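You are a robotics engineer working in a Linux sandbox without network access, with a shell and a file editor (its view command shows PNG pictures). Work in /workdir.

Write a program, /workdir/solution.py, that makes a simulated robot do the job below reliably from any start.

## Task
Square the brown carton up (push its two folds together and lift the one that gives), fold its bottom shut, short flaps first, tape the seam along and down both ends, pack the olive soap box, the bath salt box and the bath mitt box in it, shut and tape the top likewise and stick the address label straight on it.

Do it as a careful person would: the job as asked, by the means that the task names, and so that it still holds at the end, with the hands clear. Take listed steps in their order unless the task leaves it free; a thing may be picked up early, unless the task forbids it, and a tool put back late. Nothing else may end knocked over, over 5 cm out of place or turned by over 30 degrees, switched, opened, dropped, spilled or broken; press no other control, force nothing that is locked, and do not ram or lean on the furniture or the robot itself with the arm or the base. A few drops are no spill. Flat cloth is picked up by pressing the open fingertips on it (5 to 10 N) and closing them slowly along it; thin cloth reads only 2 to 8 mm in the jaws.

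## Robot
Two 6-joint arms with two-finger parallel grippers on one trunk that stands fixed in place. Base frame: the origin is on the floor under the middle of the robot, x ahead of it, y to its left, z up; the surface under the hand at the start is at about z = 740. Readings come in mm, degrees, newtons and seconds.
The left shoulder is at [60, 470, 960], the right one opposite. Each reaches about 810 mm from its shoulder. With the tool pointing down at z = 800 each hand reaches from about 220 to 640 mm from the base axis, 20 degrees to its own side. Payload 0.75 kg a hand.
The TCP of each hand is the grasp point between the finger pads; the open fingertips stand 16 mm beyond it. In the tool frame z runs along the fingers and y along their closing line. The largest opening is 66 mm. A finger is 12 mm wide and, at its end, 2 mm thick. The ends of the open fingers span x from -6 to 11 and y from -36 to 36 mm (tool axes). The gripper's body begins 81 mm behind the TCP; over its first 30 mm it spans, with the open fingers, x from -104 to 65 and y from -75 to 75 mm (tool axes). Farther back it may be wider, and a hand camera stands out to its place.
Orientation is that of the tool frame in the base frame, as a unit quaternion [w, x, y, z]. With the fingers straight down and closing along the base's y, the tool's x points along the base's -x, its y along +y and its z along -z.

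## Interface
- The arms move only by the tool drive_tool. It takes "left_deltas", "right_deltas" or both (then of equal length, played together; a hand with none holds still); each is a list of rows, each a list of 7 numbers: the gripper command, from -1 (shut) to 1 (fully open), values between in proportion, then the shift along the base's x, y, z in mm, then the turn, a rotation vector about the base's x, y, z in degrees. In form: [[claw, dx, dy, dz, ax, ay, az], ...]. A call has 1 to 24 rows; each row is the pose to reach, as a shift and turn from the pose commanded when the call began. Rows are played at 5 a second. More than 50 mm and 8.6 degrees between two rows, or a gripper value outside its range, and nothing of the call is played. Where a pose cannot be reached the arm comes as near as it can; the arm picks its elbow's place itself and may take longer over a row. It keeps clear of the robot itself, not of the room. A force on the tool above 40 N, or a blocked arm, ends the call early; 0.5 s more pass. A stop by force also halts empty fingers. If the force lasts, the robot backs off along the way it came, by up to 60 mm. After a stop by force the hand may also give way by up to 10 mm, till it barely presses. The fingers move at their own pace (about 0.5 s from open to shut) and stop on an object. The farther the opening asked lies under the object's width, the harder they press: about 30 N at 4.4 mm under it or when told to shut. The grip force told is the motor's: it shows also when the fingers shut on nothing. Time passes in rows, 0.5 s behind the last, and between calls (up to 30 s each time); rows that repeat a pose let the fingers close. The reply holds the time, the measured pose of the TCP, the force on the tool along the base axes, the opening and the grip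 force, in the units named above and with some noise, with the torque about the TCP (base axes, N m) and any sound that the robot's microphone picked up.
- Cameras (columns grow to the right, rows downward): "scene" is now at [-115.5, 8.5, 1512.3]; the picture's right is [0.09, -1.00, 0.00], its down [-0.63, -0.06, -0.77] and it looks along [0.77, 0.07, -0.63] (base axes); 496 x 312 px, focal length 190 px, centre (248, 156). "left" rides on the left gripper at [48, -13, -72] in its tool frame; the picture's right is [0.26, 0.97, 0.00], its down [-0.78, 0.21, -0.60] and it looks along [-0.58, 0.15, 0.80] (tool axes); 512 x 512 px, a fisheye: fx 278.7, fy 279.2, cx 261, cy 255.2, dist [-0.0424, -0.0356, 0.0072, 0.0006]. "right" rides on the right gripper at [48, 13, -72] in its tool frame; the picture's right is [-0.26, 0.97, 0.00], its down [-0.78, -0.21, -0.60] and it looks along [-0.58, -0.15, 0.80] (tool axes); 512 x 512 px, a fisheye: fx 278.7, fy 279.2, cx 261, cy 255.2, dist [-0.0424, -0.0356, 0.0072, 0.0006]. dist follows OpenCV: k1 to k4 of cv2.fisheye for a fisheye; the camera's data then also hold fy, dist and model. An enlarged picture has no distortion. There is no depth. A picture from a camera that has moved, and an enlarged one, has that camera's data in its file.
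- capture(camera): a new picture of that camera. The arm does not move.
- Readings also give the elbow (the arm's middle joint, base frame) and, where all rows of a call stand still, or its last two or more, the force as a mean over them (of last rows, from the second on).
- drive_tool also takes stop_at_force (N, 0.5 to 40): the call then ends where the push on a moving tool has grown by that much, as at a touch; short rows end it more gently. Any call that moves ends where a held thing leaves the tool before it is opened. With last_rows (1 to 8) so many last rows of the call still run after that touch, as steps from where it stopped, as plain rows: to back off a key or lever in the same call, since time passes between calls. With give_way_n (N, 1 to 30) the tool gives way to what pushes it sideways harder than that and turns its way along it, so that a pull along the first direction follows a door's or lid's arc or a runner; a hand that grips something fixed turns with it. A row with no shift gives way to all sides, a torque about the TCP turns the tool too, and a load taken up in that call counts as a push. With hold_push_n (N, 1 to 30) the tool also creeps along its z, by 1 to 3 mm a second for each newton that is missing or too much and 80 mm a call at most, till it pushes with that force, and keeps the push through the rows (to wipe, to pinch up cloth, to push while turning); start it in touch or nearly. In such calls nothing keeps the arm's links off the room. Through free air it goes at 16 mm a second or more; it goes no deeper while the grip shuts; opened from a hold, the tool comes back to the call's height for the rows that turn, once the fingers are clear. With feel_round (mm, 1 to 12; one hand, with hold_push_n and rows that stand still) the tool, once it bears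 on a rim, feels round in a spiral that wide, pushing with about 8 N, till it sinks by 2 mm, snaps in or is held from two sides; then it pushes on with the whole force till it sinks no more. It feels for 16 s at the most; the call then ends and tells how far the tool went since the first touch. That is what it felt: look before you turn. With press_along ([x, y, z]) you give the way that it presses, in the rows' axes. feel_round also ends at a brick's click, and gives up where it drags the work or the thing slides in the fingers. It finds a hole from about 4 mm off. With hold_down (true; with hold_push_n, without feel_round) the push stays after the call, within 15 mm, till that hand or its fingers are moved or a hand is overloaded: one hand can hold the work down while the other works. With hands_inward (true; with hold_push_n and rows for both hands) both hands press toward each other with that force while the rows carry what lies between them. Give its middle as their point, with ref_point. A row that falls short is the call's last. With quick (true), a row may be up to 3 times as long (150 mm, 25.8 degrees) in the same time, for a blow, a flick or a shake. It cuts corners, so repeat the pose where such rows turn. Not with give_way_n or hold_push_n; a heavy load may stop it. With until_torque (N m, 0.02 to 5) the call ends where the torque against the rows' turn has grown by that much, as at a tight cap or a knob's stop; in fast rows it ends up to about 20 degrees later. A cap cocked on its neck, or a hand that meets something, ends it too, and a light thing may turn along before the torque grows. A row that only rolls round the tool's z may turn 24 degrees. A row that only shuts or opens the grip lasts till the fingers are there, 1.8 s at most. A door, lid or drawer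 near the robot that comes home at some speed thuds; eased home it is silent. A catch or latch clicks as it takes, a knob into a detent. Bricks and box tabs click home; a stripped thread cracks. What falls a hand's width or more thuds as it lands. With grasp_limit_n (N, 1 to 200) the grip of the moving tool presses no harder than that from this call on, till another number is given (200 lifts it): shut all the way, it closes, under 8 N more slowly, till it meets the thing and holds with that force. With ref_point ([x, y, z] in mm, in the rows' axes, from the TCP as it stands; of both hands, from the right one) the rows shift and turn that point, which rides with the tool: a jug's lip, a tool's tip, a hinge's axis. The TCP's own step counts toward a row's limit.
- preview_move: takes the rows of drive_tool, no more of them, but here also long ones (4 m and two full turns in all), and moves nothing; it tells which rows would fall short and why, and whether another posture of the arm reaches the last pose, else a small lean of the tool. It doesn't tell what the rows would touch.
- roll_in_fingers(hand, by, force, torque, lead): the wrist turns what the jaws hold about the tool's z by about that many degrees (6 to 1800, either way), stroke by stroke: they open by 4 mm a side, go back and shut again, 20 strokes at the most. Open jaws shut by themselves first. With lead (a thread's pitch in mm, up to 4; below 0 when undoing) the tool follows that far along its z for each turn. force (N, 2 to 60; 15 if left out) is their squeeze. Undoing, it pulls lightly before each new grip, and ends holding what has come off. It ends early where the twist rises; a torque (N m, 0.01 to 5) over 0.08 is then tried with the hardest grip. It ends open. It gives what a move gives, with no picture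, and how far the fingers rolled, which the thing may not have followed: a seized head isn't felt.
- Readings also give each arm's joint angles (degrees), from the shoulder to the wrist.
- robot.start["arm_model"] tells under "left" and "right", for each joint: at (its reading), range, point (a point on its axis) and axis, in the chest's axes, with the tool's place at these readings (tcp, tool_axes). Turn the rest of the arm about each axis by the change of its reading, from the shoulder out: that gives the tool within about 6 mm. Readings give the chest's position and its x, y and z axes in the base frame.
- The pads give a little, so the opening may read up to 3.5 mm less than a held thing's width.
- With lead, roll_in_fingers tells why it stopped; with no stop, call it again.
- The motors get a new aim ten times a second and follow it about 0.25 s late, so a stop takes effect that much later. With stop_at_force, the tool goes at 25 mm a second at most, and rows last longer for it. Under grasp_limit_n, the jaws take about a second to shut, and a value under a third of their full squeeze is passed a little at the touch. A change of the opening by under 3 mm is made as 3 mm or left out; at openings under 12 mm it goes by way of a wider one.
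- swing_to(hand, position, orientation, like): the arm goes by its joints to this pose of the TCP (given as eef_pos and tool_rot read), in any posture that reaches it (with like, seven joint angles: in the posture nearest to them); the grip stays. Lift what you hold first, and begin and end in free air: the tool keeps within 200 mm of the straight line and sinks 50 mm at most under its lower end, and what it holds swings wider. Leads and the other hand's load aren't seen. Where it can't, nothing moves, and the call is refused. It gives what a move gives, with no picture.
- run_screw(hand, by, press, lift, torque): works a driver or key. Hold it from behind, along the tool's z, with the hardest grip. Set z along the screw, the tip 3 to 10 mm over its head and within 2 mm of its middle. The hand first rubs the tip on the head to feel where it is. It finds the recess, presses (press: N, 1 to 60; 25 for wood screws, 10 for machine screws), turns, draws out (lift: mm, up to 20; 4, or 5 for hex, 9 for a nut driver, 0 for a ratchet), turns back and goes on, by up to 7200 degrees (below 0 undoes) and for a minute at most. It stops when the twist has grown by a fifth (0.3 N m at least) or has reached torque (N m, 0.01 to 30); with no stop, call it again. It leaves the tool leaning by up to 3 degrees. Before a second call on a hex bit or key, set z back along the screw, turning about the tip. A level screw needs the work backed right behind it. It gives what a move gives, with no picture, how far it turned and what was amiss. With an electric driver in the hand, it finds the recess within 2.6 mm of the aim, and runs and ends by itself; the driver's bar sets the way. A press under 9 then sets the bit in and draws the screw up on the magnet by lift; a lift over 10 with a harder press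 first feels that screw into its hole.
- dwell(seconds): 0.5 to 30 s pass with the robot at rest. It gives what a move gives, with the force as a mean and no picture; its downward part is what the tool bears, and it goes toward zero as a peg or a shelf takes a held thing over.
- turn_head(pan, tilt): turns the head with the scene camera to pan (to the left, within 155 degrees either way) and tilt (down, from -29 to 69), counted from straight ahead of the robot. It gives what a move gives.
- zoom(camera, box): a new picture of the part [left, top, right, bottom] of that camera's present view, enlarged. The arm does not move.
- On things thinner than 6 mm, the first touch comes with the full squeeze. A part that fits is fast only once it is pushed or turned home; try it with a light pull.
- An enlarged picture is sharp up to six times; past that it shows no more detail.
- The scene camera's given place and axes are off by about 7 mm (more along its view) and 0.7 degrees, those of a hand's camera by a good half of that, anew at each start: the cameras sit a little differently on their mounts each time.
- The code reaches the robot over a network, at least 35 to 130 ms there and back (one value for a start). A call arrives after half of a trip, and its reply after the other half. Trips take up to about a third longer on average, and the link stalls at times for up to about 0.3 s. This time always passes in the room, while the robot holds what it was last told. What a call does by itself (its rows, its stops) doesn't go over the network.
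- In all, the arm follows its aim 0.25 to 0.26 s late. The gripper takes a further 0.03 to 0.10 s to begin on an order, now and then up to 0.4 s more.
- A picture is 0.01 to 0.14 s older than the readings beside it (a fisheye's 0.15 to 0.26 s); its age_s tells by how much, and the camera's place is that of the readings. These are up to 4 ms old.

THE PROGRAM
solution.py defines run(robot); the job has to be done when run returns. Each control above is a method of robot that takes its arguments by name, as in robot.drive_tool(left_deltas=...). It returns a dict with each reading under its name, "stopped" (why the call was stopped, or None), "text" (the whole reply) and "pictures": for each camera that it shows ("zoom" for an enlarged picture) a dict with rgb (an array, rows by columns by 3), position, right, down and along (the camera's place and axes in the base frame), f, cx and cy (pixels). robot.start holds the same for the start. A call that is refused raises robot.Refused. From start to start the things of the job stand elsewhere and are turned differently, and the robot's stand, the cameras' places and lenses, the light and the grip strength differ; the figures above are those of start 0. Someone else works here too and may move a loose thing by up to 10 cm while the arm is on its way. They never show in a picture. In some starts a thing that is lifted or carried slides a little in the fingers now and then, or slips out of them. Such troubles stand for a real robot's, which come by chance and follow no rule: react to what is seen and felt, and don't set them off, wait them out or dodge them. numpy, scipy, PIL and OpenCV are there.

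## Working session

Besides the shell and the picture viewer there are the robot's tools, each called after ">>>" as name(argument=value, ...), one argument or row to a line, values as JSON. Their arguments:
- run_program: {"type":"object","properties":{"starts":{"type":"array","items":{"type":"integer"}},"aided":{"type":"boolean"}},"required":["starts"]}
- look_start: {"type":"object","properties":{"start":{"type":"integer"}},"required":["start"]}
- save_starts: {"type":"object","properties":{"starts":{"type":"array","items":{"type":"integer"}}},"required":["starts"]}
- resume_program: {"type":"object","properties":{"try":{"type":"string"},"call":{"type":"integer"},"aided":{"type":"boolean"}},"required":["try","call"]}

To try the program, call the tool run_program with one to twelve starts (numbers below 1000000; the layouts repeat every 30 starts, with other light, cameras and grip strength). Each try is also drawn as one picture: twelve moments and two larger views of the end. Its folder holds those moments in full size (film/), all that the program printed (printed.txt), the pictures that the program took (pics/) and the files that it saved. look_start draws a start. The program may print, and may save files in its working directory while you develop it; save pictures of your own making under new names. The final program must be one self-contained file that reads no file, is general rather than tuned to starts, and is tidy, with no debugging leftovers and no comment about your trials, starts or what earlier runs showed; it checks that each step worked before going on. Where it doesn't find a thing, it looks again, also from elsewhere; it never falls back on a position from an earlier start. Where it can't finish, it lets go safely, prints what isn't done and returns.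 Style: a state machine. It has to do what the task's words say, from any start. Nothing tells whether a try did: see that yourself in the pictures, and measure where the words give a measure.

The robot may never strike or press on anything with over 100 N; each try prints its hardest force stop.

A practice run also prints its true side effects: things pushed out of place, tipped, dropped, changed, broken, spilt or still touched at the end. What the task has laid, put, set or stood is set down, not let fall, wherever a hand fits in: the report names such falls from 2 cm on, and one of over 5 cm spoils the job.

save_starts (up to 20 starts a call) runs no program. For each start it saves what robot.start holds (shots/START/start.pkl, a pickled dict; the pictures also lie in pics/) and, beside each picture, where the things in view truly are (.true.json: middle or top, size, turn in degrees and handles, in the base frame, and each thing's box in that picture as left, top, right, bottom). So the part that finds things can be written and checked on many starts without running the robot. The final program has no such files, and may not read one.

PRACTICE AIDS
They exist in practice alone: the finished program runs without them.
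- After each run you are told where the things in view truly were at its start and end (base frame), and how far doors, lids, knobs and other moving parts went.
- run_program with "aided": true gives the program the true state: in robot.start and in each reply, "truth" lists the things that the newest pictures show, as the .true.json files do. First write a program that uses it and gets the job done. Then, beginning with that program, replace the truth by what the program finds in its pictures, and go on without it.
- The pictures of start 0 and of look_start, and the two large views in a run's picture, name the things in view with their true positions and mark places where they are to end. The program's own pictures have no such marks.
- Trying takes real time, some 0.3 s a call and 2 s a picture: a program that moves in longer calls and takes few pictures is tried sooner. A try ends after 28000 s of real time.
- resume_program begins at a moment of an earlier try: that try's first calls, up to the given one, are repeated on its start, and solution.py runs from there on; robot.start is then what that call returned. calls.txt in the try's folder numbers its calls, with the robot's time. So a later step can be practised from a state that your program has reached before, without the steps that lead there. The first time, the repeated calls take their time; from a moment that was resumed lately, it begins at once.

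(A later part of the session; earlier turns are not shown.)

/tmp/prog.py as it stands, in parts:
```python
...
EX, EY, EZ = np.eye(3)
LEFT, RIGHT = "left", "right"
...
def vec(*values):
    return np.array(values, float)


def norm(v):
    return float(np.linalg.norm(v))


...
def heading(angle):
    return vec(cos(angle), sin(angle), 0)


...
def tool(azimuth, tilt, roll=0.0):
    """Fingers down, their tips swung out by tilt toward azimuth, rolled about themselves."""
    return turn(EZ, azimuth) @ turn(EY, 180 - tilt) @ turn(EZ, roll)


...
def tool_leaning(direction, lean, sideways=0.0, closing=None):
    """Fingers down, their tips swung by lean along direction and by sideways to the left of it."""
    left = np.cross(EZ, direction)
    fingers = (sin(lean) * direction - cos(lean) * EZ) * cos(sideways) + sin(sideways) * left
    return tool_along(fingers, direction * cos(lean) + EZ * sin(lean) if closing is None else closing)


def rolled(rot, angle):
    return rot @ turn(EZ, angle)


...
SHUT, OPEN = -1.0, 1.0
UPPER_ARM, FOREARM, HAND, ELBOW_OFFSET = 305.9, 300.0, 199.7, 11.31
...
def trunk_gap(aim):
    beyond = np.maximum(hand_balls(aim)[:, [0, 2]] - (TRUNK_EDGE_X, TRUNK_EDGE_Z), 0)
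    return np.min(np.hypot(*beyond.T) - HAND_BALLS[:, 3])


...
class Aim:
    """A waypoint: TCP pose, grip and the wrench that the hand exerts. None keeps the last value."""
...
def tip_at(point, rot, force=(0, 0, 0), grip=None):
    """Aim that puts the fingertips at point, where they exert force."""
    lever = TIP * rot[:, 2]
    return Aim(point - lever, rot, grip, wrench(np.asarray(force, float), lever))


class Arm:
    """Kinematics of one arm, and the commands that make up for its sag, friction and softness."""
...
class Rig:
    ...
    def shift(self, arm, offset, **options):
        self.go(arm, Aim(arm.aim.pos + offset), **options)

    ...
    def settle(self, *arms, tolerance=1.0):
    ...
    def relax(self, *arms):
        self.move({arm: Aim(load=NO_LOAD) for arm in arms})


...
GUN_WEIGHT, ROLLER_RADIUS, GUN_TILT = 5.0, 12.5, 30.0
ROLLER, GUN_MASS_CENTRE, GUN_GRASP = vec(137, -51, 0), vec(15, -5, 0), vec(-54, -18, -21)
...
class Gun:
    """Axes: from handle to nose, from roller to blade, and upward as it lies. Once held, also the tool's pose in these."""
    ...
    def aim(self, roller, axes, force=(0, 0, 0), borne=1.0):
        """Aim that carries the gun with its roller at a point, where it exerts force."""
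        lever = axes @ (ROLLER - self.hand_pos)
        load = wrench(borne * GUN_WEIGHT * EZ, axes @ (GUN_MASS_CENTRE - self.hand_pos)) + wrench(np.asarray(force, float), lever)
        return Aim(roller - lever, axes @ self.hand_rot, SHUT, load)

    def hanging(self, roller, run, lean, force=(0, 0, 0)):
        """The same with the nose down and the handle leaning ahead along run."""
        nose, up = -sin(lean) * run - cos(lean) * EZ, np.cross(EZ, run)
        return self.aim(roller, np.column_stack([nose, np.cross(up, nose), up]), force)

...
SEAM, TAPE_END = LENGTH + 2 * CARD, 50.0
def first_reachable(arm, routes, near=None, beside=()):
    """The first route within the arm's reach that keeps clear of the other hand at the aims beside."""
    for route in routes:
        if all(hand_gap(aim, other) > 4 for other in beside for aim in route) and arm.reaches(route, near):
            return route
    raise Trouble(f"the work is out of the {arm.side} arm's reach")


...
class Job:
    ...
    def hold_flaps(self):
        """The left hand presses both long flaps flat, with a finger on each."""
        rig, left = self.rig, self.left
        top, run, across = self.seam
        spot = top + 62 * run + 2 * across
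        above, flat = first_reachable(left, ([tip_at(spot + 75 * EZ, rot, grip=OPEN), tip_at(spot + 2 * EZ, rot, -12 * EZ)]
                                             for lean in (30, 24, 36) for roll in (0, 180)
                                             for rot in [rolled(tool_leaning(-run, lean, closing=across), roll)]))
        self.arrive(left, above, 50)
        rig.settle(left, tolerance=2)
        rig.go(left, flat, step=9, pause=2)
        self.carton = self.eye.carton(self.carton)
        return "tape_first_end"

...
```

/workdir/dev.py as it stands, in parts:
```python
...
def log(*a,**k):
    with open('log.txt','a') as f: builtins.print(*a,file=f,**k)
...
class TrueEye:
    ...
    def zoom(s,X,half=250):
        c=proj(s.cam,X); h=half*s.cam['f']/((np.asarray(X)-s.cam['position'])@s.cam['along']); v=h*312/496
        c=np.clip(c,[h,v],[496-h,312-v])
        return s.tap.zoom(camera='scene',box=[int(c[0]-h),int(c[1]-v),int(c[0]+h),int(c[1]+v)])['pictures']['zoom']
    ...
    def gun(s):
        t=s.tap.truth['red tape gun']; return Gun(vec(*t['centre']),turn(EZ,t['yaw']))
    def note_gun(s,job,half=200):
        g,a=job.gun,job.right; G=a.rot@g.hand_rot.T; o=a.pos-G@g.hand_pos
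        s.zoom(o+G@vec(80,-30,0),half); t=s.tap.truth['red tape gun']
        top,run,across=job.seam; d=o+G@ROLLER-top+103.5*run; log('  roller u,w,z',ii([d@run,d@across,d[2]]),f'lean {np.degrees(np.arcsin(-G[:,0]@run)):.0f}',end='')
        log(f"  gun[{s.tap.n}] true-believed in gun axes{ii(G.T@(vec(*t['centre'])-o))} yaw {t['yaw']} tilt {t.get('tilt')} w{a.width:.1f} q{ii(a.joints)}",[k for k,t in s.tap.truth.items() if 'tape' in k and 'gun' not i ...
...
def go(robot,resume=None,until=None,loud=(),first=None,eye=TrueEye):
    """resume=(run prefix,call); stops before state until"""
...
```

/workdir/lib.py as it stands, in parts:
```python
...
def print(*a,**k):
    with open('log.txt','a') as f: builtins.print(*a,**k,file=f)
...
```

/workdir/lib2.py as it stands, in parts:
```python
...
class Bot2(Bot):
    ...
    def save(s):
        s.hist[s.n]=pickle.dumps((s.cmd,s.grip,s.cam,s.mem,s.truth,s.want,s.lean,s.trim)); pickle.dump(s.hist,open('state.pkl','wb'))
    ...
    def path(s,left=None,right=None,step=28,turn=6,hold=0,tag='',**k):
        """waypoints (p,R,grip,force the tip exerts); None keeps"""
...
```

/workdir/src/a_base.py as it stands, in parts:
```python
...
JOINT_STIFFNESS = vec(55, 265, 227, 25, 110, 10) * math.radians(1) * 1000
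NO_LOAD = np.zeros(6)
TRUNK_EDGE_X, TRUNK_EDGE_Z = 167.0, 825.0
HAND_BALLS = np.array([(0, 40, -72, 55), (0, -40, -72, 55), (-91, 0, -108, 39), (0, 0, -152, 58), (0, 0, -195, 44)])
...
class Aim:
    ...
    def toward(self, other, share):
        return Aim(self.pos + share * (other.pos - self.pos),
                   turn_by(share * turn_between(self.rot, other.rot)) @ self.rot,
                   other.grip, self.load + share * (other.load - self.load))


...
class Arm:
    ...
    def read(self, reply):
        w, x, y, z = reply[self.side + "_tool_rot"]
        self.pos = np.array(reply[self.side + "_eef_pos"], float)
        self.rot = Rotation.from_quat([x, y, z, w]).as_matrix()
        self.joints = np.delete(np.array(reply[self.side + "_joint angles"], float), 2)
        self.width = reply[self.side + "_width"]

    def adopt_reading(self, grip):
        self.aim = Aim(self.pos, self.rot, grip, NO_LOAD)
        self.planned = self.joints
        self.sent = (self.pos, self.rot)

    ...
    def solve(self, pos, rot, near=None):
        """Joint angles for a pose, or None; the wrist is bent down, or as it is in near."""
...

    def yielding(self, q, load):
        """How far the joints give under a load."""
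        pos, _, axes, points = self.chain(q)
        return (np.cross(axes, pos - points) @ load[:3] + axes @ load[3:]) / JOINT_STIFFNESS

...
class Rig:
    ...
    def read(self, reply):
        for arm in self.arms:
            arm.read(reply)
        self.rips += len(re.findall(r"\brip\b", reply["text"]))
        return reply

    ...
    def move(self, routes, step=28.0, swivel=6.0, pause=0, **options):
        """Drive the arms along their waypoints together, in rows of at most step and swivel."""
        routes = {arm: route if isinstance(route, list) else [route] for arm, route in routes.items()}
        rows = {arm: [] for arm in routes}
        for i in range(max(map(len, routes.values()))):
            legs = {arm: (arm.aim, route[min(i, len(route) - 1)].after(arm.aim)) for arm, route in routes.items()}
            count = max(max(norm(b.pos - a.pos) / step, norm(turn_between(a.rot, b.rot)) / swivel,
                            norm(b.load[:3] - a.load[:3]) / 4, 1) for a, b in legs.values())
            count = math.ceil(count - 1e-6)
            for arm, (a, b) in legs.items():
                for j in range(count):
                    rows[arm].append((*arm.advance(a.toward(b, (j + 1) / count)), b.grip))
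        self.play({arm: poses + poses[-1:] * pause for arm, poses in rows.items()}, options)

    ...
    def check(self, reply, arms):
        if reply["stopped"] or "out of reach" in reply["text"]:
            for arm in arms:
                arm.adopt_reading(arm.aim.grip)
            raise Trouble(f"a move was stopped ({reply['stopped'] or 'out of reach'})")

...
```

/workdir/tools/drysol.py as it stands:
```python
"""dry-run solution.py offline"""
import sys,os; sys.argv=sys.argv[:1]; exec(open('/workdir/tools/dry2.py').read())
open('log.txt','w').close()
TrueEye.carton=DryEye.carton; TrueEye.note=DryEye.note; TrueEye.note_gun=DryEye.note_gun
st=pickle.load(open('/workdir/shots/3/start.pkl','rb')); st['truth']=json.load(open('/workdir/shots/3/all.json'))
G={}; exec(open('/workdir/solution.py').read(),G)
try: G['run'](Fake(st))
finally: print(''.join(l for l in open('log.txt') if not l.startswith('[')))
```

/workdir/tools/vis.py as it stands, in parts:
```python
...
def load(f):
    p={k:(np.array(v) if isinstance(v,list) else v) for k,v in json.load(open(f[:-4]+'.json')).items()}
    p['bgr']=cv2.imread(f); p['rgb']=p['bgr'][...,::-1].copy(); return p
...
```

View /workdir/v/a.png

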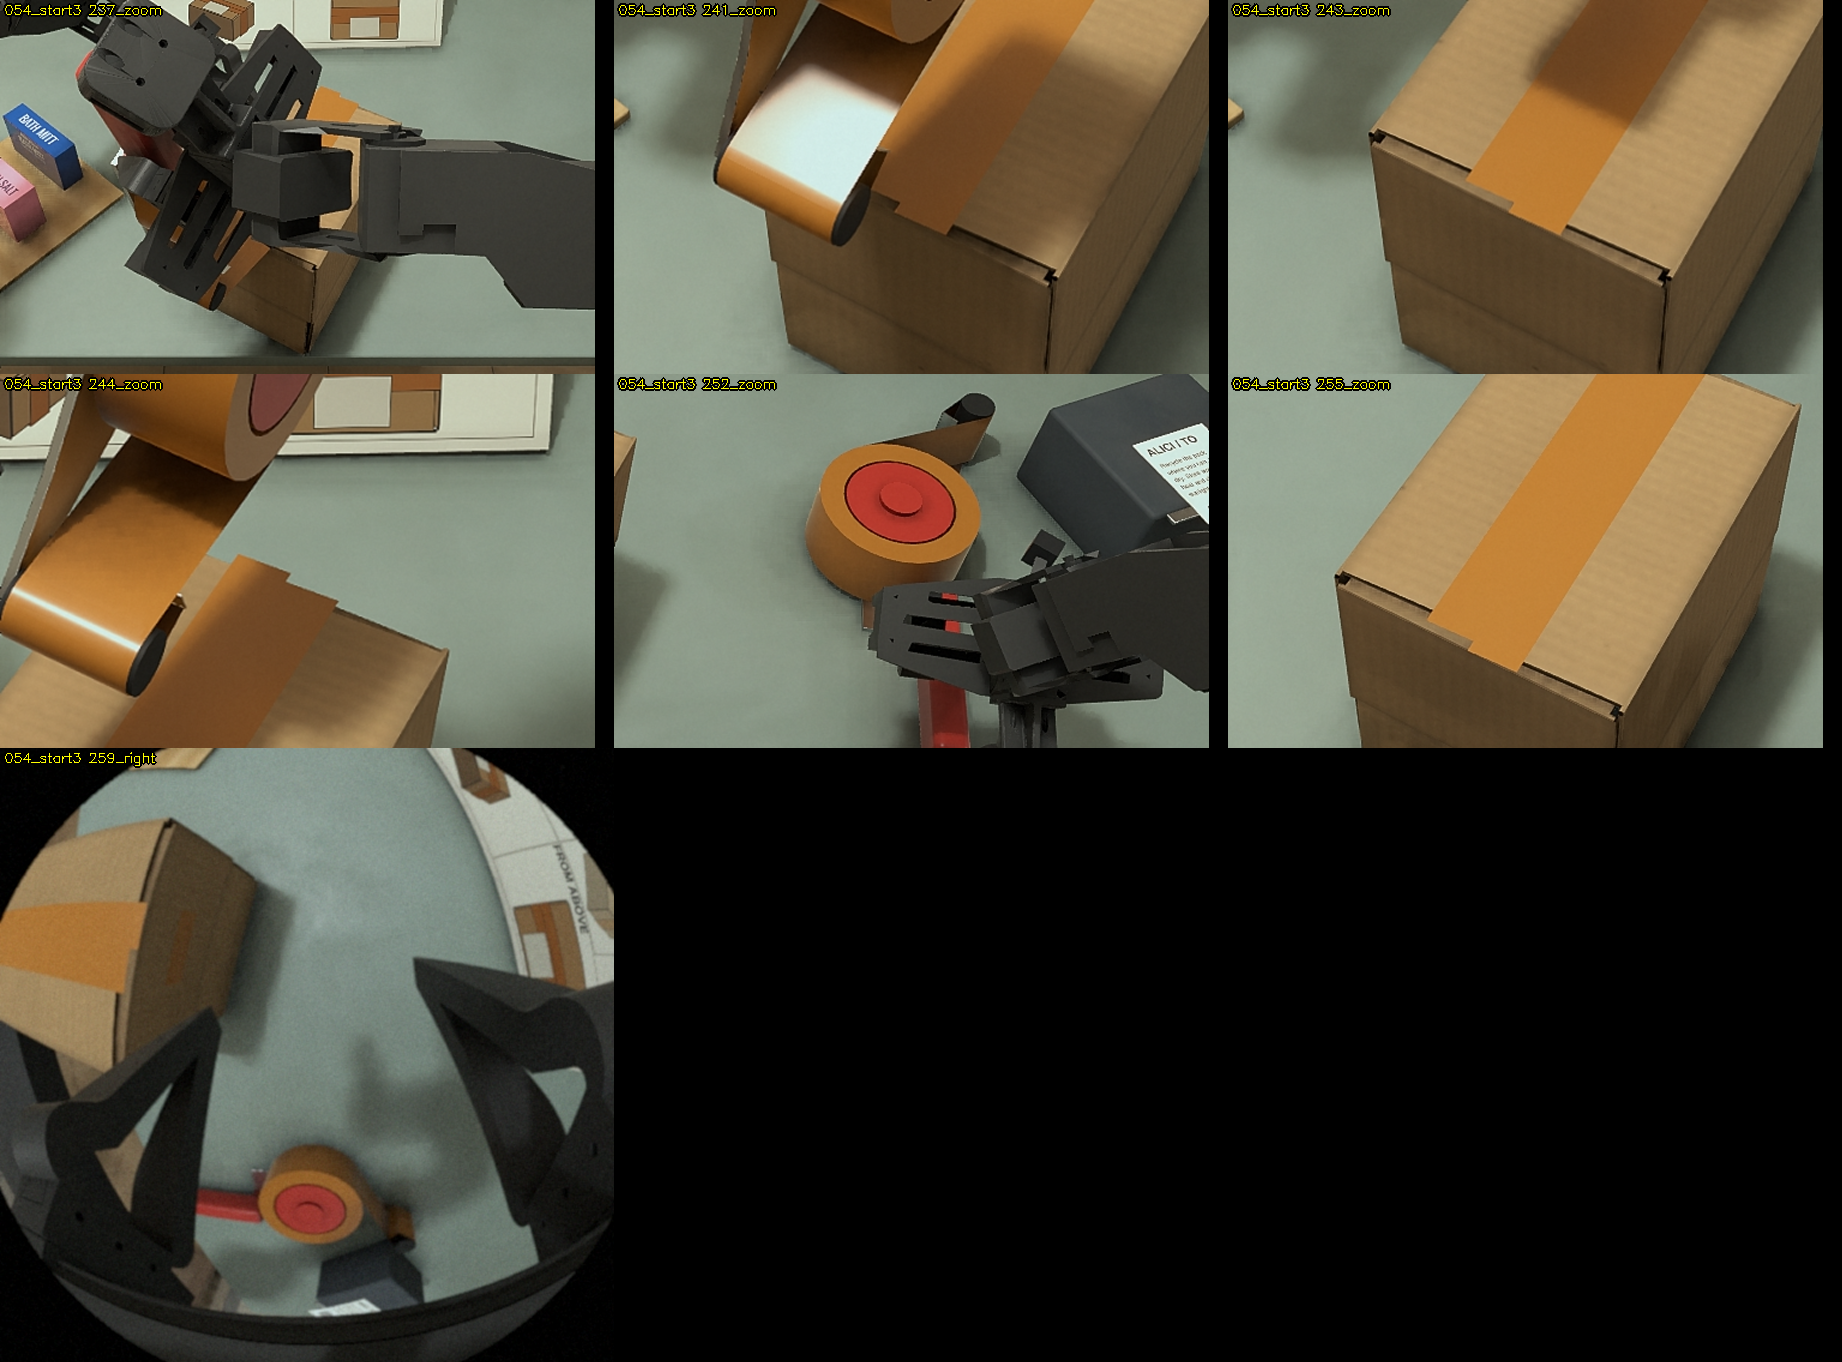

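```bash
cd /workdir
cat > /tmp/k.py <<'E'
import sys,os; sys.path.insert(0,'/workdir'); os.makedirs('/tmp/dry',exist_ok=True); os.chdir('/tmp/dry')
from dev import *
right=Arm(RIGHT); gun=Gun(vec(0,0,0),np.eye(3))
R=ROLLER_RADIUS; L=207
for tau in (40,48):
 gun.hand_rot=tool(0,tau,180); gun.hand_pos=GUN_GRASP-16*gun.hand_rot[:,2]
 for zt in (910,):
  for hd in (140,150,160):
   print('tau',tau,'z',zt,'hd',hd)
   for x0 in (345,365,385,405):
    o=[]
    for y0 in (-60,-20,20,65):
     run=heading(hd); e0=vec(x0,y0,zt)-L/2*run; m=[];tg=999
     for u,z,l in ((-R-15,-50,-5),(-R,R+6,-10),(100,R,-15),(L+10,R,0),(L+25,R,35),(L+25,0,60),(L+R,-65,60)):
       a=gun.hanging(e0+u*run+z*EZ,run,l); m.append(norm(a.pos-HAND*a.rot[:,2]-right.shoulder)); tg=min(tg,trunk_gap(gun.hanging(e0+u*run+(z-63)*EZ,run,l)))
     o.append(f'{max(m[:3]):.0f}/{max(m[3:]):.0f} t{tg:.0f}')
    print('  ',x0,o)
E
python3 /tmp/k.py
```

```text
tau 40 z 910 hd 140
   345 ['483/584 t20', '498/622 t20', '516/661 t20', '539/704 t20']
   365 ['497/581 t20', '512/619 t20', '530/657 t20', '552/701 t20']
   385 ['512/578 t20', '527/616 t20', '544/655 t20', '566/699 t20']
   405 ['528/576 t20', '542/614 t20', '558/653 t20', '580/697 t20']
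tau 40 z 910 hd 150
   345 ['518/521 t20', '534/559 t20', '552/596 t20', '574/639 t20']
   365 ['534/517 t20', '549/554 t20', '566/592 t20', '588/635 t20']
   385 ['549/513 t20', '564/551 t20', '581/589 t20', '602/632 t20']
   405 ['565/510 t20', '579/548 t20', '596/586 t20', '617/630 t20']
tau 40 z 910 hd 160
   345 ['555/456 t20', '571/492 t20', '589/529 t20', '612/571 t20']
   365 ['571/457 t20', '586/487 t20', '604/524 t20', '627/567 t20']
   385 ['587/465 t20', '602/492 t20', '619/521 t20', '641/563 t20']
   405 ['603/474 t20', '618/501 t20', '634/529 t20', '656/562 t20']
tau 48 z 910 hd 140
   345 ['512/614 t24', '527/652 t24', '545/690 t24', '568/733 t24']
   365 ['526/610 t24', '542/649 t24', '559/687 t24', '581/731 t24']
   385 ['541/608 t24', '556/646 t24', '573/685 t24', '595/728 t24']
   405 ['556/605 t24', '571/644 t24', '587/683 t24', '609/727 t24']
tau 48 z 910 hd 150
   345 ['546/551 t24', '562/589 t24', '580/626 t24', '603/669 t24']
   365 ['561/547 t24', '577/584 t24', '594/622 t24', '617/665 t24']
   385 ['577/543 t24', '592/581 t24', '609/619 t24', '631/662 t24']
   405 ['592/540 t24', '607/578 t24', '624/616 t24', '645/659 t24']
tau 48 z 910 hd 160
   345 ['581/486 t24', '598/522 t24', '617/559 t24', '640/601 t24']
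   365 ['597/487 t24', '613/517 t24', '631/554 t24', '654/596 t24']
   385 ['612/495 t24', '628/522 t24', '646/550 t24', '668/592 t24']
   405 ['628/504 t24', '643/530 t24', '661/558 t24', '682/591 t24']
```

```bash
cd /workdir; cat > solution.py <<'E'
import sys; sys.path.insert(0,'/workdir')
from dev import *
def run(robot):
    s=go(robot,resume=('052',157),until='tape_first_end'); rig,left,right,gun=s.rig,s.left,s.right,s.gun; at=s.roller_at
    top,run,across=s.seam; R=ROLLER_RADIUS; e0=top-SEAM/2*run
    def roller(tag=''):
        G=right.rot@gun.hand_rot.T; d=right.pos+G@(ROLLER-gun.hand_pos)-e0
        log(f'   {tag}[{rig.robot.n}] u,w,z',np.round([d@run,d@across,d[2]],1),f'lean {np.degrees(np.arcsin(-G[:,0]@run)):.0f} w{right.width:.1f} rips {rig.rips}')
    rig.go(right,at(-R-25,-55,2)); rig.settle(right,tolerance=2); roller()
    for F in (0,2,3,4,5): rig.go(right,at(-R,-55,2,F),step=5,pause=1); roller(f'F{F}')
    for z in (-45,-35,-25,-15): rig.go(right,at(-R,z,2,5),step=3); roller(f'z{z}')
    rig.go(right,at(-R,4,0,2),at(-R+4,R+4,-5,0),at(10,R+4,-10,1),at(14,R,-10,1,5),step=4); roller()
    rig.go(right,at(100,R,-20,1,5),step=5); roller()
    rig.relax(left); rig.shift(left,20*EZ-50*left.aim.rot[:,2],step=10)
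    spot=top+52*across-5*run
    above,flat=first_reachable(left,([tip_at(spot+25*EZ,rot,grip=OPEN),tip_at(spot+3*EZ,rot,-14*EZ)] for rot in [rolled(tool_leaning(-across,60,0),90)]))
    rig.go(left,Aim(left.aim.pos+60*across+20*run),replace(above,pos=above.pos+40*across),above); rig.go(left,flat,step=6,pause=1)
    for u,F in ((125,3),(150,2),(175,1),(200,4)): rig.go(right,at(u,R,-15,1,F),step=4,pause=1); roller(f'top F{F}')
    wall=SEAM+R
    rig.go(right,at(wall+5,R,-5,0,0),at(wall+14,8,30),at(wall+16,-8,78),step=10,swivel=4); roller()
    for F in (0,2,3,4,5,6): rig.go(right,at(wall+6,-14,78,-F),step=4,pause=1); roller(f'F{F}')
    for z in (-25,-35,-45,-55): rig.go(right,at(wall+6,z,78,-6),step=3); roller(f'z{z}')
    s.eye.note_gun(s,120)
    rig.go(right,at(wall+40,-55,78),step=6); roller(); s.eye.note_gun(s,120)
    rig.go(right,at(wall+30,-30,30),at(wall+30,60,-10),at(SEAM-60,100,-20),step=10); s.eye.zoom(top+100*run,120)
E
python3 tools/drysol.py 2>&1 | grep -v u,w,z| tail -20
```

```text
== tape_first_end @157
  gun q (104,45,81,-96,72,46) gap 18
  gun q (107,49,73,-94,74,42) gap 18
```

>>> resume_program(
  try="052_start3",
  call=157,
  aided=true,
)

```text
start 3: the program crashed; ended at 280 s after 1 calls; force stops 1, the hardest at 51 N; side effects: parcel back bottom is still touched; parcel front bottom is still touched; parcel gun is still touched; picture: runs/055_start3/film.png
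truly, at the start (base frame, mm): olive soap box middle [395.0, 375.0, 776.0], turned -132.0 degrees; brown carton inside top [439.0, 23.0, 813.0], turned -89.0 degrees; bath salt box middle [426.0, 293.0, 781.0], turned -132.0 degrees; bath mitt box middle [507.0, 267.0, 779.0], turned -132.0 degrees; address label middle [475.0, -552.0, 815.0], turned -69.0 degrees; brown carton back bottom flap middle [400.0, -118.0, 751.0], turned to 0.0 degrees (shut 90.0, open 0.0); brown carton back wall middle [484.0, -116.0, 751.0], turned to 178.0 degrees (shut 90.0, open 0.0); brown carton front bottom flap middle [397.0, 22.0, 742.0], turned to 0.0 degrees (shut 90.0, open 0.0); brown carton left bottom flap middle [400.0, 52.0, 748.0], turned to 0.0 degrees (shut 90.0, open 0.0); brown carton left wall middle [480.0, 54.0, 748.0], turned to 2.0 degrees (shut 90.0, open 0.0); brown carton back top flap middle [568.0, -114.0, 751.0], turned to 0.0 degrees (shut 90.0, open 0.0); red tape gun middle [432.0, -338.0, 769.0], turned -8.0 degrees; gift board middle [439.0, 308.0, 744.0], turned -132.0 degrees; brown carton front top flap middle [565.0, 26.0, 742.0], turned to 0.0 degrees (shut 90.0, open 0.0); brown carton left top flap middle [560.0, 56.0, 748.0], turned to 0.0 degrees (shut 90.0, open 0.0)
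truly, at the end (base frame, mm): brown carton middle [339.0, -94.0, 859.0], turned -28.0 degrees; olive soap box middle [395.0, 375.0, 776.0], turned -132.0 degrees; brown carton inside top [373.0, -31.0, 901.0], turned -28.0 degrees; bath salt box middle [426.0, 293.0, 781.0], turned -132.0 degrees; bath mitt box middle [507.0, 267.0, 779.0], turned -132.0 degrees; address label middle [475.0, -552.0, 815.0], turned -69.0 degrees; brown carton left bottom flap middle [316.0, -3.0, 904.0], turned to 89.5 degrees (shut 90.0, open 0.0); brown carton left wall middle [285.0, 15.0, 859.0], turned to 87.6 degrees (shut 90.0, open 0.0); brown carton front bottom flap middle [356.0, -63.0, 910.0], turned to 85.4 degrees (shut 90.0, open 0.0); red tape gun middle [609.0, -152.0, 981.0], turned 154.0 degrees; brown carton back bottom flap middle [394.0, -2.0, 909.0], turned to 87.1 degrees (shut 90.0, open 0.0); brown carton back wall middle [411.0, 30.0, 859.0], turned to 92.4 degrees (shut 90.0, open 0.0); brown carton right bottom flap middle [434.0, -62.0, 903.0], turned to 89.6 degrees (shut 90.0, open 0.0); brown carton left top flap middle [285.0, 15.0, 779.0], turned to 0.0 degrees (shut 90.0, open 0.0); brown carton front top flap middle [340.0, -93.0, 775.0], turned to 2.8 degrees (shut 90.0, open 0.0); brown carton right wall middle [465.0, -80.0, 859.0], turned to 87.6 degrees (shut 90.0, open 0.0)
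truly, parts that move: brown carton back bottom flap turns from 90 (shut) to 0 (open) degrees: 0 at the start, 0 to 90.3 on the way, 87.1 at the end; brown carton back wall turns from 90 (shut) to 0 (open) degrees: 178 at the start, 92.4 to 178 on the way, 92.4 at the end; brown carton front bottom flap turns from 90 (shut) to 0 (open) degrees: 0 at the start, 0 to 88.3 on the way, 85.4 at the end; brown carton left bottom flap turns from 90 (shut) to 0 (open) degrees: 0 at the start, 0 to 90 on the way, 89.5 at the end; brown carton left wall turns from 90 (shut) to 0 (open) degrees: 2 at the start, 2 to 87.6 on the way, 87.6 at the end; brown carton back top flap turns from 90 (shut) to 0 (open) degrees: 0 at the start, 0 to 0 on the way, 0 at the end; brown carton front top flap turns from 90 (shut) to 0 (open) degrees: 0 at the start, 0 to 2.8 on the way, 2.8 at the end; brown carton left top flap turns from 90 (shut) to 0 (open) degrees: 0 at the start, 0 to 0 on the way, 0 at the end
Traceback (most recent call last):
  File "solution.py", line 9, in run
    rig.go(right,at(-R-25,-55,2)); rig.settle(right,tolerance=2); roller()
    ~~~~~~^^^^^^^^^^^^^^^^^^^^^^^
  File "/tmp/prog.py", line 354, in go
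    self.move({arm: list(route)}, **options)
    ~~~~~~~~~^^^^^^^^^^^^^^^^^^^^^^^^^^^^^^^
  File "/tmp/prog.py", line 318, in move
    self.play({arm: poses + poses[-1:] * pause for arm, poses in rows.items()}, options)
    ~~~~~~~~~^^^^^^^^^^^^^^^^^^^^^^^^^^^^^^^^^^^^^^^^^^^^^^^^^^^^^^^^^^^^^^^^^^^^^^^^^^^
  File "/tmp/prog.py", line 345, in play
    self.check(self.read(self.robot.drive_tool(**deltas, **options)), rows)
    ~~~~~~~~~~^^^^^^^^^^^^^^^^^^^^^^^^^^^^^^^^^^^^^^^^^^^^^^^^^^^^^^^^^^^^^
  File "/tmp/prog.py", line 351, in check
    raise Trouble(f"a move was stopped ({reply['stopped'] or 'out of reach'})")
prog.Trouble: a move was stopped (stopped in row 3 (right hand): the force on the tool passed its limit at 51 N (the readings are from after the stop); the commanded pose is now the measured one)
```

```bash
cd /workdir; cat runs/055_start3/log.txt; ls runs/055_start3/film; python3 - <<'E'
from PIL import Image
im=Image.open('runs/055_start3/film.png'); print(im.size); w,h=im.size
im.crop((0,int(h*0.55),w,h)).save('v/a.png')
E
```

```text
== tape_first_end @157
[158] drive R p(611,-144,1037) e[ 82.8 -38.7 -16.6] F(-11,-4,-6) w21.7 stopped in row 3 (right hand): the force on the tool passed its limit at 51 N (the readings are from after the stop); the commanded pose is now the measured one
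00_278s.png
01_278s.png
02_278s.png
03_278s.png
04_278s.png
05_278s.png
06_280s.png
07_280s.png
08_280s.png
09_280s.png
10_280s.png
11_280s.png
(1280, 1000)
```

View /workdir/v/a.png

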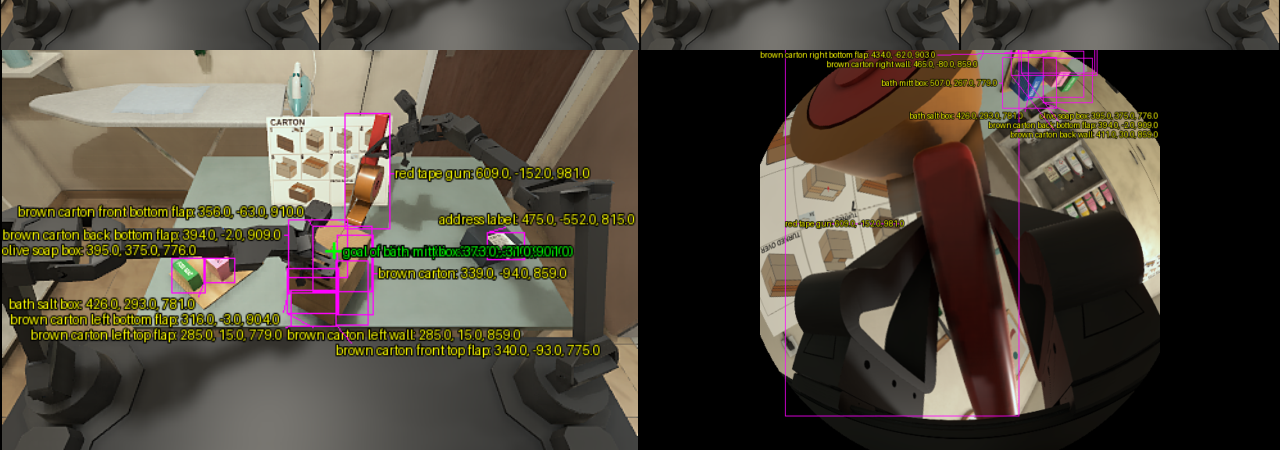

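```bash
cd /workdir
python3 - <<'E'
p='src/a_base.py'; s=open(p).read()
s=s.replace("""                            norm(b.load[:3] - a.load[:3]) / 4, 1) for a, b in legs.values())""","""                            norm(b.load[:3] - a.load[:3]) / 4, arm.rows_to(b), 1) for arm, (a, b) in legs.items())""")
s=s.replace("""    def yielding(self, q, load):""","""    def rows_to(self, aim):
        \"\"\"The fewest rows that keep the joints slow enough for a true force reading.\"\"\"
        rows, last, parts = 0.0, self.planned, 4
        for i in range(parts):
            on = self.aim.toward(aim, (i + 1) / parts)
            q = self.solve(on.pos, on.rot, last)
            if q is None:
                break
            rows, last = max(rows, parts * np.max(np.abs(q - last) / JOINT_STEP)), q
        return rows

    def yielding(self, q, load):""")
s=s.replace("NO_LOAD = np.zeros(6)\n","JOINT_STEP = vec(5, 4, 5.5, 12, 9, 14)\nNO_LOAD = np.zeros(6)\n")
s=s.replace("""            for arm in arms:
                arm.adopt_reading(arm.aim.grip)
            raise""","""            for arm in self.arms if reply["stopped"] else arms:
                arm.adopt_reading(arm.aim.grip)
            raise""")
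open(p,'w').write(s)
E
python3 tools/drysol.py 2>&1 | grep -v u,w,z| tail -20
```

```text
== tape_first_end @157
  gun q (104,45,81,-96,72,46) gap 18
  gun q (107,49,73,-94,74,42) gap 18
```

>>> resume_program(
  try="052_start3",
  call=157,
  aided=true,
)

```text
start 3: the program crashed; ended at 280 s after 1 calls; force stops 1, the hardest at 40 N; side effects: parcel back bottom is still touched; parcel front bottom is still touched; parcel gun is still touched; picture: runs/056_start3/film.png
truly, at the start (base frame, mm): olive soap box middle [395.0, 375.0, 776.0], turned -132.0 degrees; brown carton inside top [439.0, 23.0, 813.0], turned -89.0 degrees; bath salt box middle [426.0, 293.0, 781.0], turned -132.0 degrees; bath mitt box middle [507.0, 267.0, 779.0], turned -132.0 degrees; address label middle [475.0, -552.0, 815.0], turned -69.0 degrees; brown carton back bottom flap middle [400.0, -118.0, 751.0], turned to 0.0 degrees (shut 90.0, open 0.0); brown carton back wall middle [484.0, -116.0, 751.0], turned to 178.0 degrees (shut 90.0, open 0.0); brown carton front bottom flap middle [397.0, 22.0, 742.0], turned to 0.0 degrees (shut 90.0, open 0.0); brown carton left bottom flap middle [400.0, 52.0, 748.0], turned to 0.0 degrees (shut 90.0, open 0.0); brown carton left wall middle [480.0, 54.0, 748.0], turned to 2.0 degrees (shut 90.0, open 0.0); brown carton back top flap middle [568.0, -114.0, 751.0], turned to 0.0 degrees (shut 90.0, open 0.0); red tape gun middle [432.0, -338.0, 769.0], turned -8.0 degrees; gift board middle [439.0, 308.0, 744.0], turned -132.0 degrees; brown carton front top flap middle [565.0, 26.0, 742.0], turned to 0.0 degrees (shut 90.0, open 0.0); brown carton left top flap middle [560.0, 56.0, 748.0], turned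 to 0.0 degrees (shut 90.0, open 0.0)
truly, at the end (base frame, mm): brown carton middle [339.0, -94.0, 859.0], turned -28.0 degrees; olive soap box middle [395.0, 375.0, 776.0], turned -132.0 degrees; brown carton inside top [373.0, -31.0, 901.0], turned -28.0 degrees; bath salt box middle [426.0, 293.0, 781.0], turned -132.0 degrees; bath mitt box middle [507.0, 267.0, 779.0], turned -132.0 degrees; address label middle [475.0, -552.0, 815.0], turned -69.0 degrees; brown carton left bottom flap middle [316.0, -2.0, 904.0], turned to 89.5 degrees (shut 90.0, open 0.0); brown carton left wall middle [285.0, 16.0, 859.0], turned to 87.6 degrees (shut 90.0, open 0.0); brown carton front bottom flap middle [356.0, -63.0, 910.0], turned to 85.5 degrees (shut 90.0, open 0.0); red tape gun middle [606.0, -149.0, 992.0], turned 153.0 degrees; brown carton back bottom flap middle [394.0, -2.0, 909.0], turned to 87.2 degrees (shut 90.0, open 0.0); brown carton back wall middle [411.0, 30.0, 859.0], turned to 92.4 degrees (shut 90.0, open 0.0); brown carton right bottom flap middle [434.0, -62.0, 903.0], turned to 89.6 degrees (shut 90.0, open 0.0); brown carton left top flap middle [285.0, 16.0, 779.0], turned to 0.0 degrees (shut 90.0, open 0.0); brown carton front top flap middle [340.0, -93.0, 775.0], turned to 2.8 degrees (shut 90.0, open 0.0); brown carton right wall middle [465.0, -80.0, 859.0], turned to 87.6 degrees (shut 90.0, open 0.0)
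truly, parts that move: brown carton back bottom flap turns from 90 (shut) to 0 (open) degrees: 0 at the start, 0 to 90.3 on the way, 87.2 at the end; brown carton back wall turns from 90 (shut) to 0 (open) degrees: 178 at the start, 92.4 to 178 on the way, 92.4 at the end; brown carton front bottom flap turns from 90 (shut) to 0 (open) degrees: 0 at the start, 0 to 88.3 on the way, 85.5 at the end; brown carton left bottom flap turns from 90 (shut) to 0 (open) degrees: 0 at the start, 0 to 90 on the way, 89.5 at the end; brown carton left wall turns from 90 (shut) to 0 (open) degrees: 2 at the start, 2 to 87.6 on the way, 87.6 at the end; brown carton back top flap turns from 90 (shut) to 0 (open) degrees: 0 at the start, 0 to 0 on the way, 0 at the end; brown carton front top flap turns from 90 (shut) to 0 (open) degrees: 0 at the start, 0 to 2.8 on the way, 2.8 at the end; brown carton left top flap turns from 90 (shut) to 0 (open) degrees: 0 at the start, 0 to 0 on the way, 0 at the end
Traceback (most recent call last):
  File "solution.py", line 9, in run
    rig.go(right,at(-R-25,-55,2)); rig.settle(right,tolerance=2); roller()
    ~~~~~~^^^^^^^^^^^^^^^^^^^^^^^
  File "/tmp/prog.py", line 366, in go
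    self.move({arm: list(route)}, **options)
    ~~~~~~~~~^^^^^^^^^^^^^^^^^^^^^^^^^^^^^^^
  File "/tmp/prog.py", line 330, in move
    self.play({arm: poses + poses[-1:] * pause for arm, poses in rows.items()}, options)
    ~~~~~~~~~^^^^^^^^^^^^^^^^^^^^^^^^^^^^^^^^^^^^^^^^^^^^^^^^^^^^^^^^^^^^^^^^^^^^^^^^^^^
  File "/tmp/prog.py", line 357, in play
    self.check(self.read(self.robot.drive_tool(**deltas, **options)), rows)
    ~~~~~~~~~~^^^^^^^^^^^^^^^^^^^^^^^^^^^^^^^^^^^^^^^^^^^^^^^^^^^^^^^^^^^^^
  File "/tmp/prog.py", line 363, in check
    raise Trouble(f"a move was stopped ({reply['stopped'] or 'out of reach'})")
prog.Trouble: a move was stopped (stopped in row 4 (right hand): the force on the tool passed its limit at 40 N (the readings are from after the stop); the commanded pose is now the measured one)
```

```bash
cd /workdir
python3 - <<'E'
p='src/a_base.py'; s=open(p).read()
s=s.replace("rows, last = max(rows, parts * np.max(np.abs(q - last) / JOINT_STEP)), q","""steps = JOINT_STEP * vec(1, 1, np.interp(min(q[2], last[2]), (48, 80), (0.2, 1)), 1, 1, 1)
            rows, last = max(rows, parts * np.max(np.abs(q - last) / steps)), q""")
s=s.replace("JOINT_STEP = vec(5, 4, 5.5, 12, 9, 14)","JOINT_STEP = vec(6, 5, 7, 12, 9, 14)")
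open(p,'w').write(s)
s=open('solution.py').read()
s=s.replace("    rig.go(right,at(-R-25,-55,2));","    rig.go(right,at(-R-25,-55,-30)); rig.go(right,at(-R-25,-55,2),step=10);")
open('solution.py','w').write(s)
E
python3 tools/drysol.py 2>&1 | grep -v u,w,z| tail -20
```

```text
== tape_first_end @157
  gun q (104,45,81,-96,72,46) gap 18
  gun q (107,49,73,-94,74,42) gap 18
```

>>> resume_program(
  try="052_start3",
  call=157,
  aided=true,
)

```text
start 3: the program crashed; ended at 283 s after 2 calls; force stops 1, the hardest at 40 N; side effects: parcel back bottom is still touched; parcel front bottom is still touched; parcel gun is still touched; picture: runs/057_start3/film.png
truly, at the start (base frame, mm): olive soap box middle [395.0, 375.0, 776.0], turned -132.0 degrees; brown carton inside top [439.0, 23.0, 813.0], turned -89.0 degrees; bath salt box middle [426.0, 293.0, 781.0], turned -132.0 degrees; bath mitt box middle [507.0, 267.0, 779.0], turned -132.0 degrees; address label middle [475.0, -552.0, 815.0], turned -69.0 degrees; brown carton back bottom flap middle [400.0, -118.0, 751.0], turned to 0.0 degrees (shut 90.0, open 0.0); brown carton back wall middle [484.0, -116.0, 751.0], turned to 178.0 degrees (shut 90.0, open 0.0); brown carton front bottom flap middle [397.0, 22.0, 742.0], turned to 0.0 degrees (shut 90.0, open 0.0); brown carton left bottom flap middle [400.0, 52.0, 748.0], turned to 0.0 degrees (shut 90.0, open 0.0); brown carton left wall middle [480.0, 54.0, 748.0], turned to 2.0 degrees (shut 90.0, open 0.0); brown carton back top flap middle [568.0, -114.0, 751.0], turned to 0.0 degrees (shut 90.0, open 0.0); red tape gun middle [432.0, -338.0, 769.0], turned -8.0 degrees; gift board middle [439.0, 308.0, 744.0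], turned -132.0 degrees; brown carton front top flap middle [565.0, 26.0, 742.0], turned to 0.0 degrees (shut 90.0, open 0.0); brown carton left top flap middle [560.0, 56.0, 748.0], turned to 0.0 degrees (shut 90.0, open 0.0)
truly, at the end (base frame, mm): brown carton middle [339.0, -94.0, 859.0], turned -28.0 degrees; olive soap box middle [395.0, 375.0, 776.0], turned -132.0 degrees; brown carton inside top [373.0, -31.0, 901.0], turned -28.0 degrees; bath salt box middle [426.0, 293.0, 781.0], turned -132.0 degrees; bath mitt box middle [507.0, 267.0, 779.0], turned -132.0 degrees; address label middle [475.0, -552.0, 815.0], turned -69.0 degrees; brown carton left bottom flap middle [316.0, -2.0, 903.0], turned to 89.6 degrees (shut 90.0, open 0.0); brown carton left wall middle [285.0, 16.0, 859.0], turned to 87.6 degrees (shut 90.0, open 0.0); brown carton front bottom flap middle [356.0, -63.0, 910.0], turned to 86.1 degrees (shut 90.0, open 0.0); red tape gun middle [592.0, -145.0, 923.0], turned 153.0 degrees; brown carton back bottom flap middle [395.0, -2.0, 908.0], turned to 87.9 degrees (shut 90.0, open 0.0); brown carton back wall middle [411.0, 30.0, 859.0], turned to 92.4 degrees (shut 90.0, open 0.0); brown carton right bottom flap middle [434.0, -62.0, 903.0], turned to 89.6 degrees (shut 90.0, open 0.0); brown carton left top flap middle [285.0, 16.0, 779.0], turned to 0.0 degrees (shut 90.0, open 0.0); brown carton front top flap middle [340.0, -93.0, 775.0], turned to 2.7 degrees (shut 90.0, open 0.0); brown carton right wall middle [465.0, -80.0, 859.0], turned to 87.6 degrees (shut 90.0, open 0.0)
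truly, parts that move: brown carton back bottom flap turns from 90 (shut) to 0 (open) degrees: 0 at the start, 0 to 90.3 on the way, 87.9 at the end; brown carton back wall turns from 90 (shut) to 0 (open) degrees: 178 at the start, 92.4 to 178 on the way, 92.4 at the end; brown carton front bottom flap turns from 90 (shut) to 0 (open) degrees: 0 at the start, 0 to 88.3 on the way, 86.1 at the end; brown carton left bottom flap turns from 90 (shut) to 0 (open) degrees: 0 at the start, 0 to 90 on the way, 89.6 at the end; brown carton left wall turns from 90 (shut) to 0 (open) degrees: 2 at the start, 2 to 87.6 on the way, 87.6 at the end; brown carton back top flap turns from 90 (shut) to 0 (open) degrees: 0 at the start, 0 to 0 on the way, 0 at the end; brown carton front top flap turns from 90 (shut) to 0 (open) degrees: 0 at the start, 0 to 2.7 on the way, 2.7 at the end; brown carton left top flap turns from 90 (shut) to 0 (open) degrees: 0 at the start, 0 to 0 on the way, 0 at the end
Traceback (most recent call last):
  File "solution.py", line 9, in run
    rig.go(right,at(-R-25,-55,-30)); rig.go(right,at(-R-25,-55,2),step=10); rig.settle(right,tolerance=2); roller()
                                     ~~~~~~^^^^^^^^^^^^^^^^^^^^^^^^^^^^^^^
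  File "/tmp/prog.py", line 367, in go
    self.move({arm: list(route)}, **options)
    ~~~~~~~~~^^^^^^^^^^^^^^^^^^^^^^^^^^^^^^^
  File "/tmp/prog.py", line 331, in move
    self.play({arm: poses + poses[-1:] * pause for arm, poses in rows.items()}, options)
    ~~~~~~~~~^^^^^^^^^^^^^^^^^^^^^^^^^^^^^^^^^^^^^^^^^^^^^^^^^^^^^^^^^^^^^^^^^^^^^^^^^^^
  File "/tmp/prog.py", line 358, in play
    self.check(self.read(self.robot.drive_tool(**deltas, **options)), rows)
    ~~~~~~~~~~^^^^^^^^^^^^^^^^^^^^^^^^^^^^^^^^^^^^^^^^^^^^^^^^^^^^^^^^^^^^^
  File "/tmp/prog.py", line 364, in check
    raise Trouble(f"a move was stopped ({reply['stopped'] or 'out of reach'})")
prog.Trouble: a move was stopped (stopped in row 4 (right hand): the force on the tool passed its limit at 40 N (the readings are from after the stop); the commanded pose is now the measured one)
```

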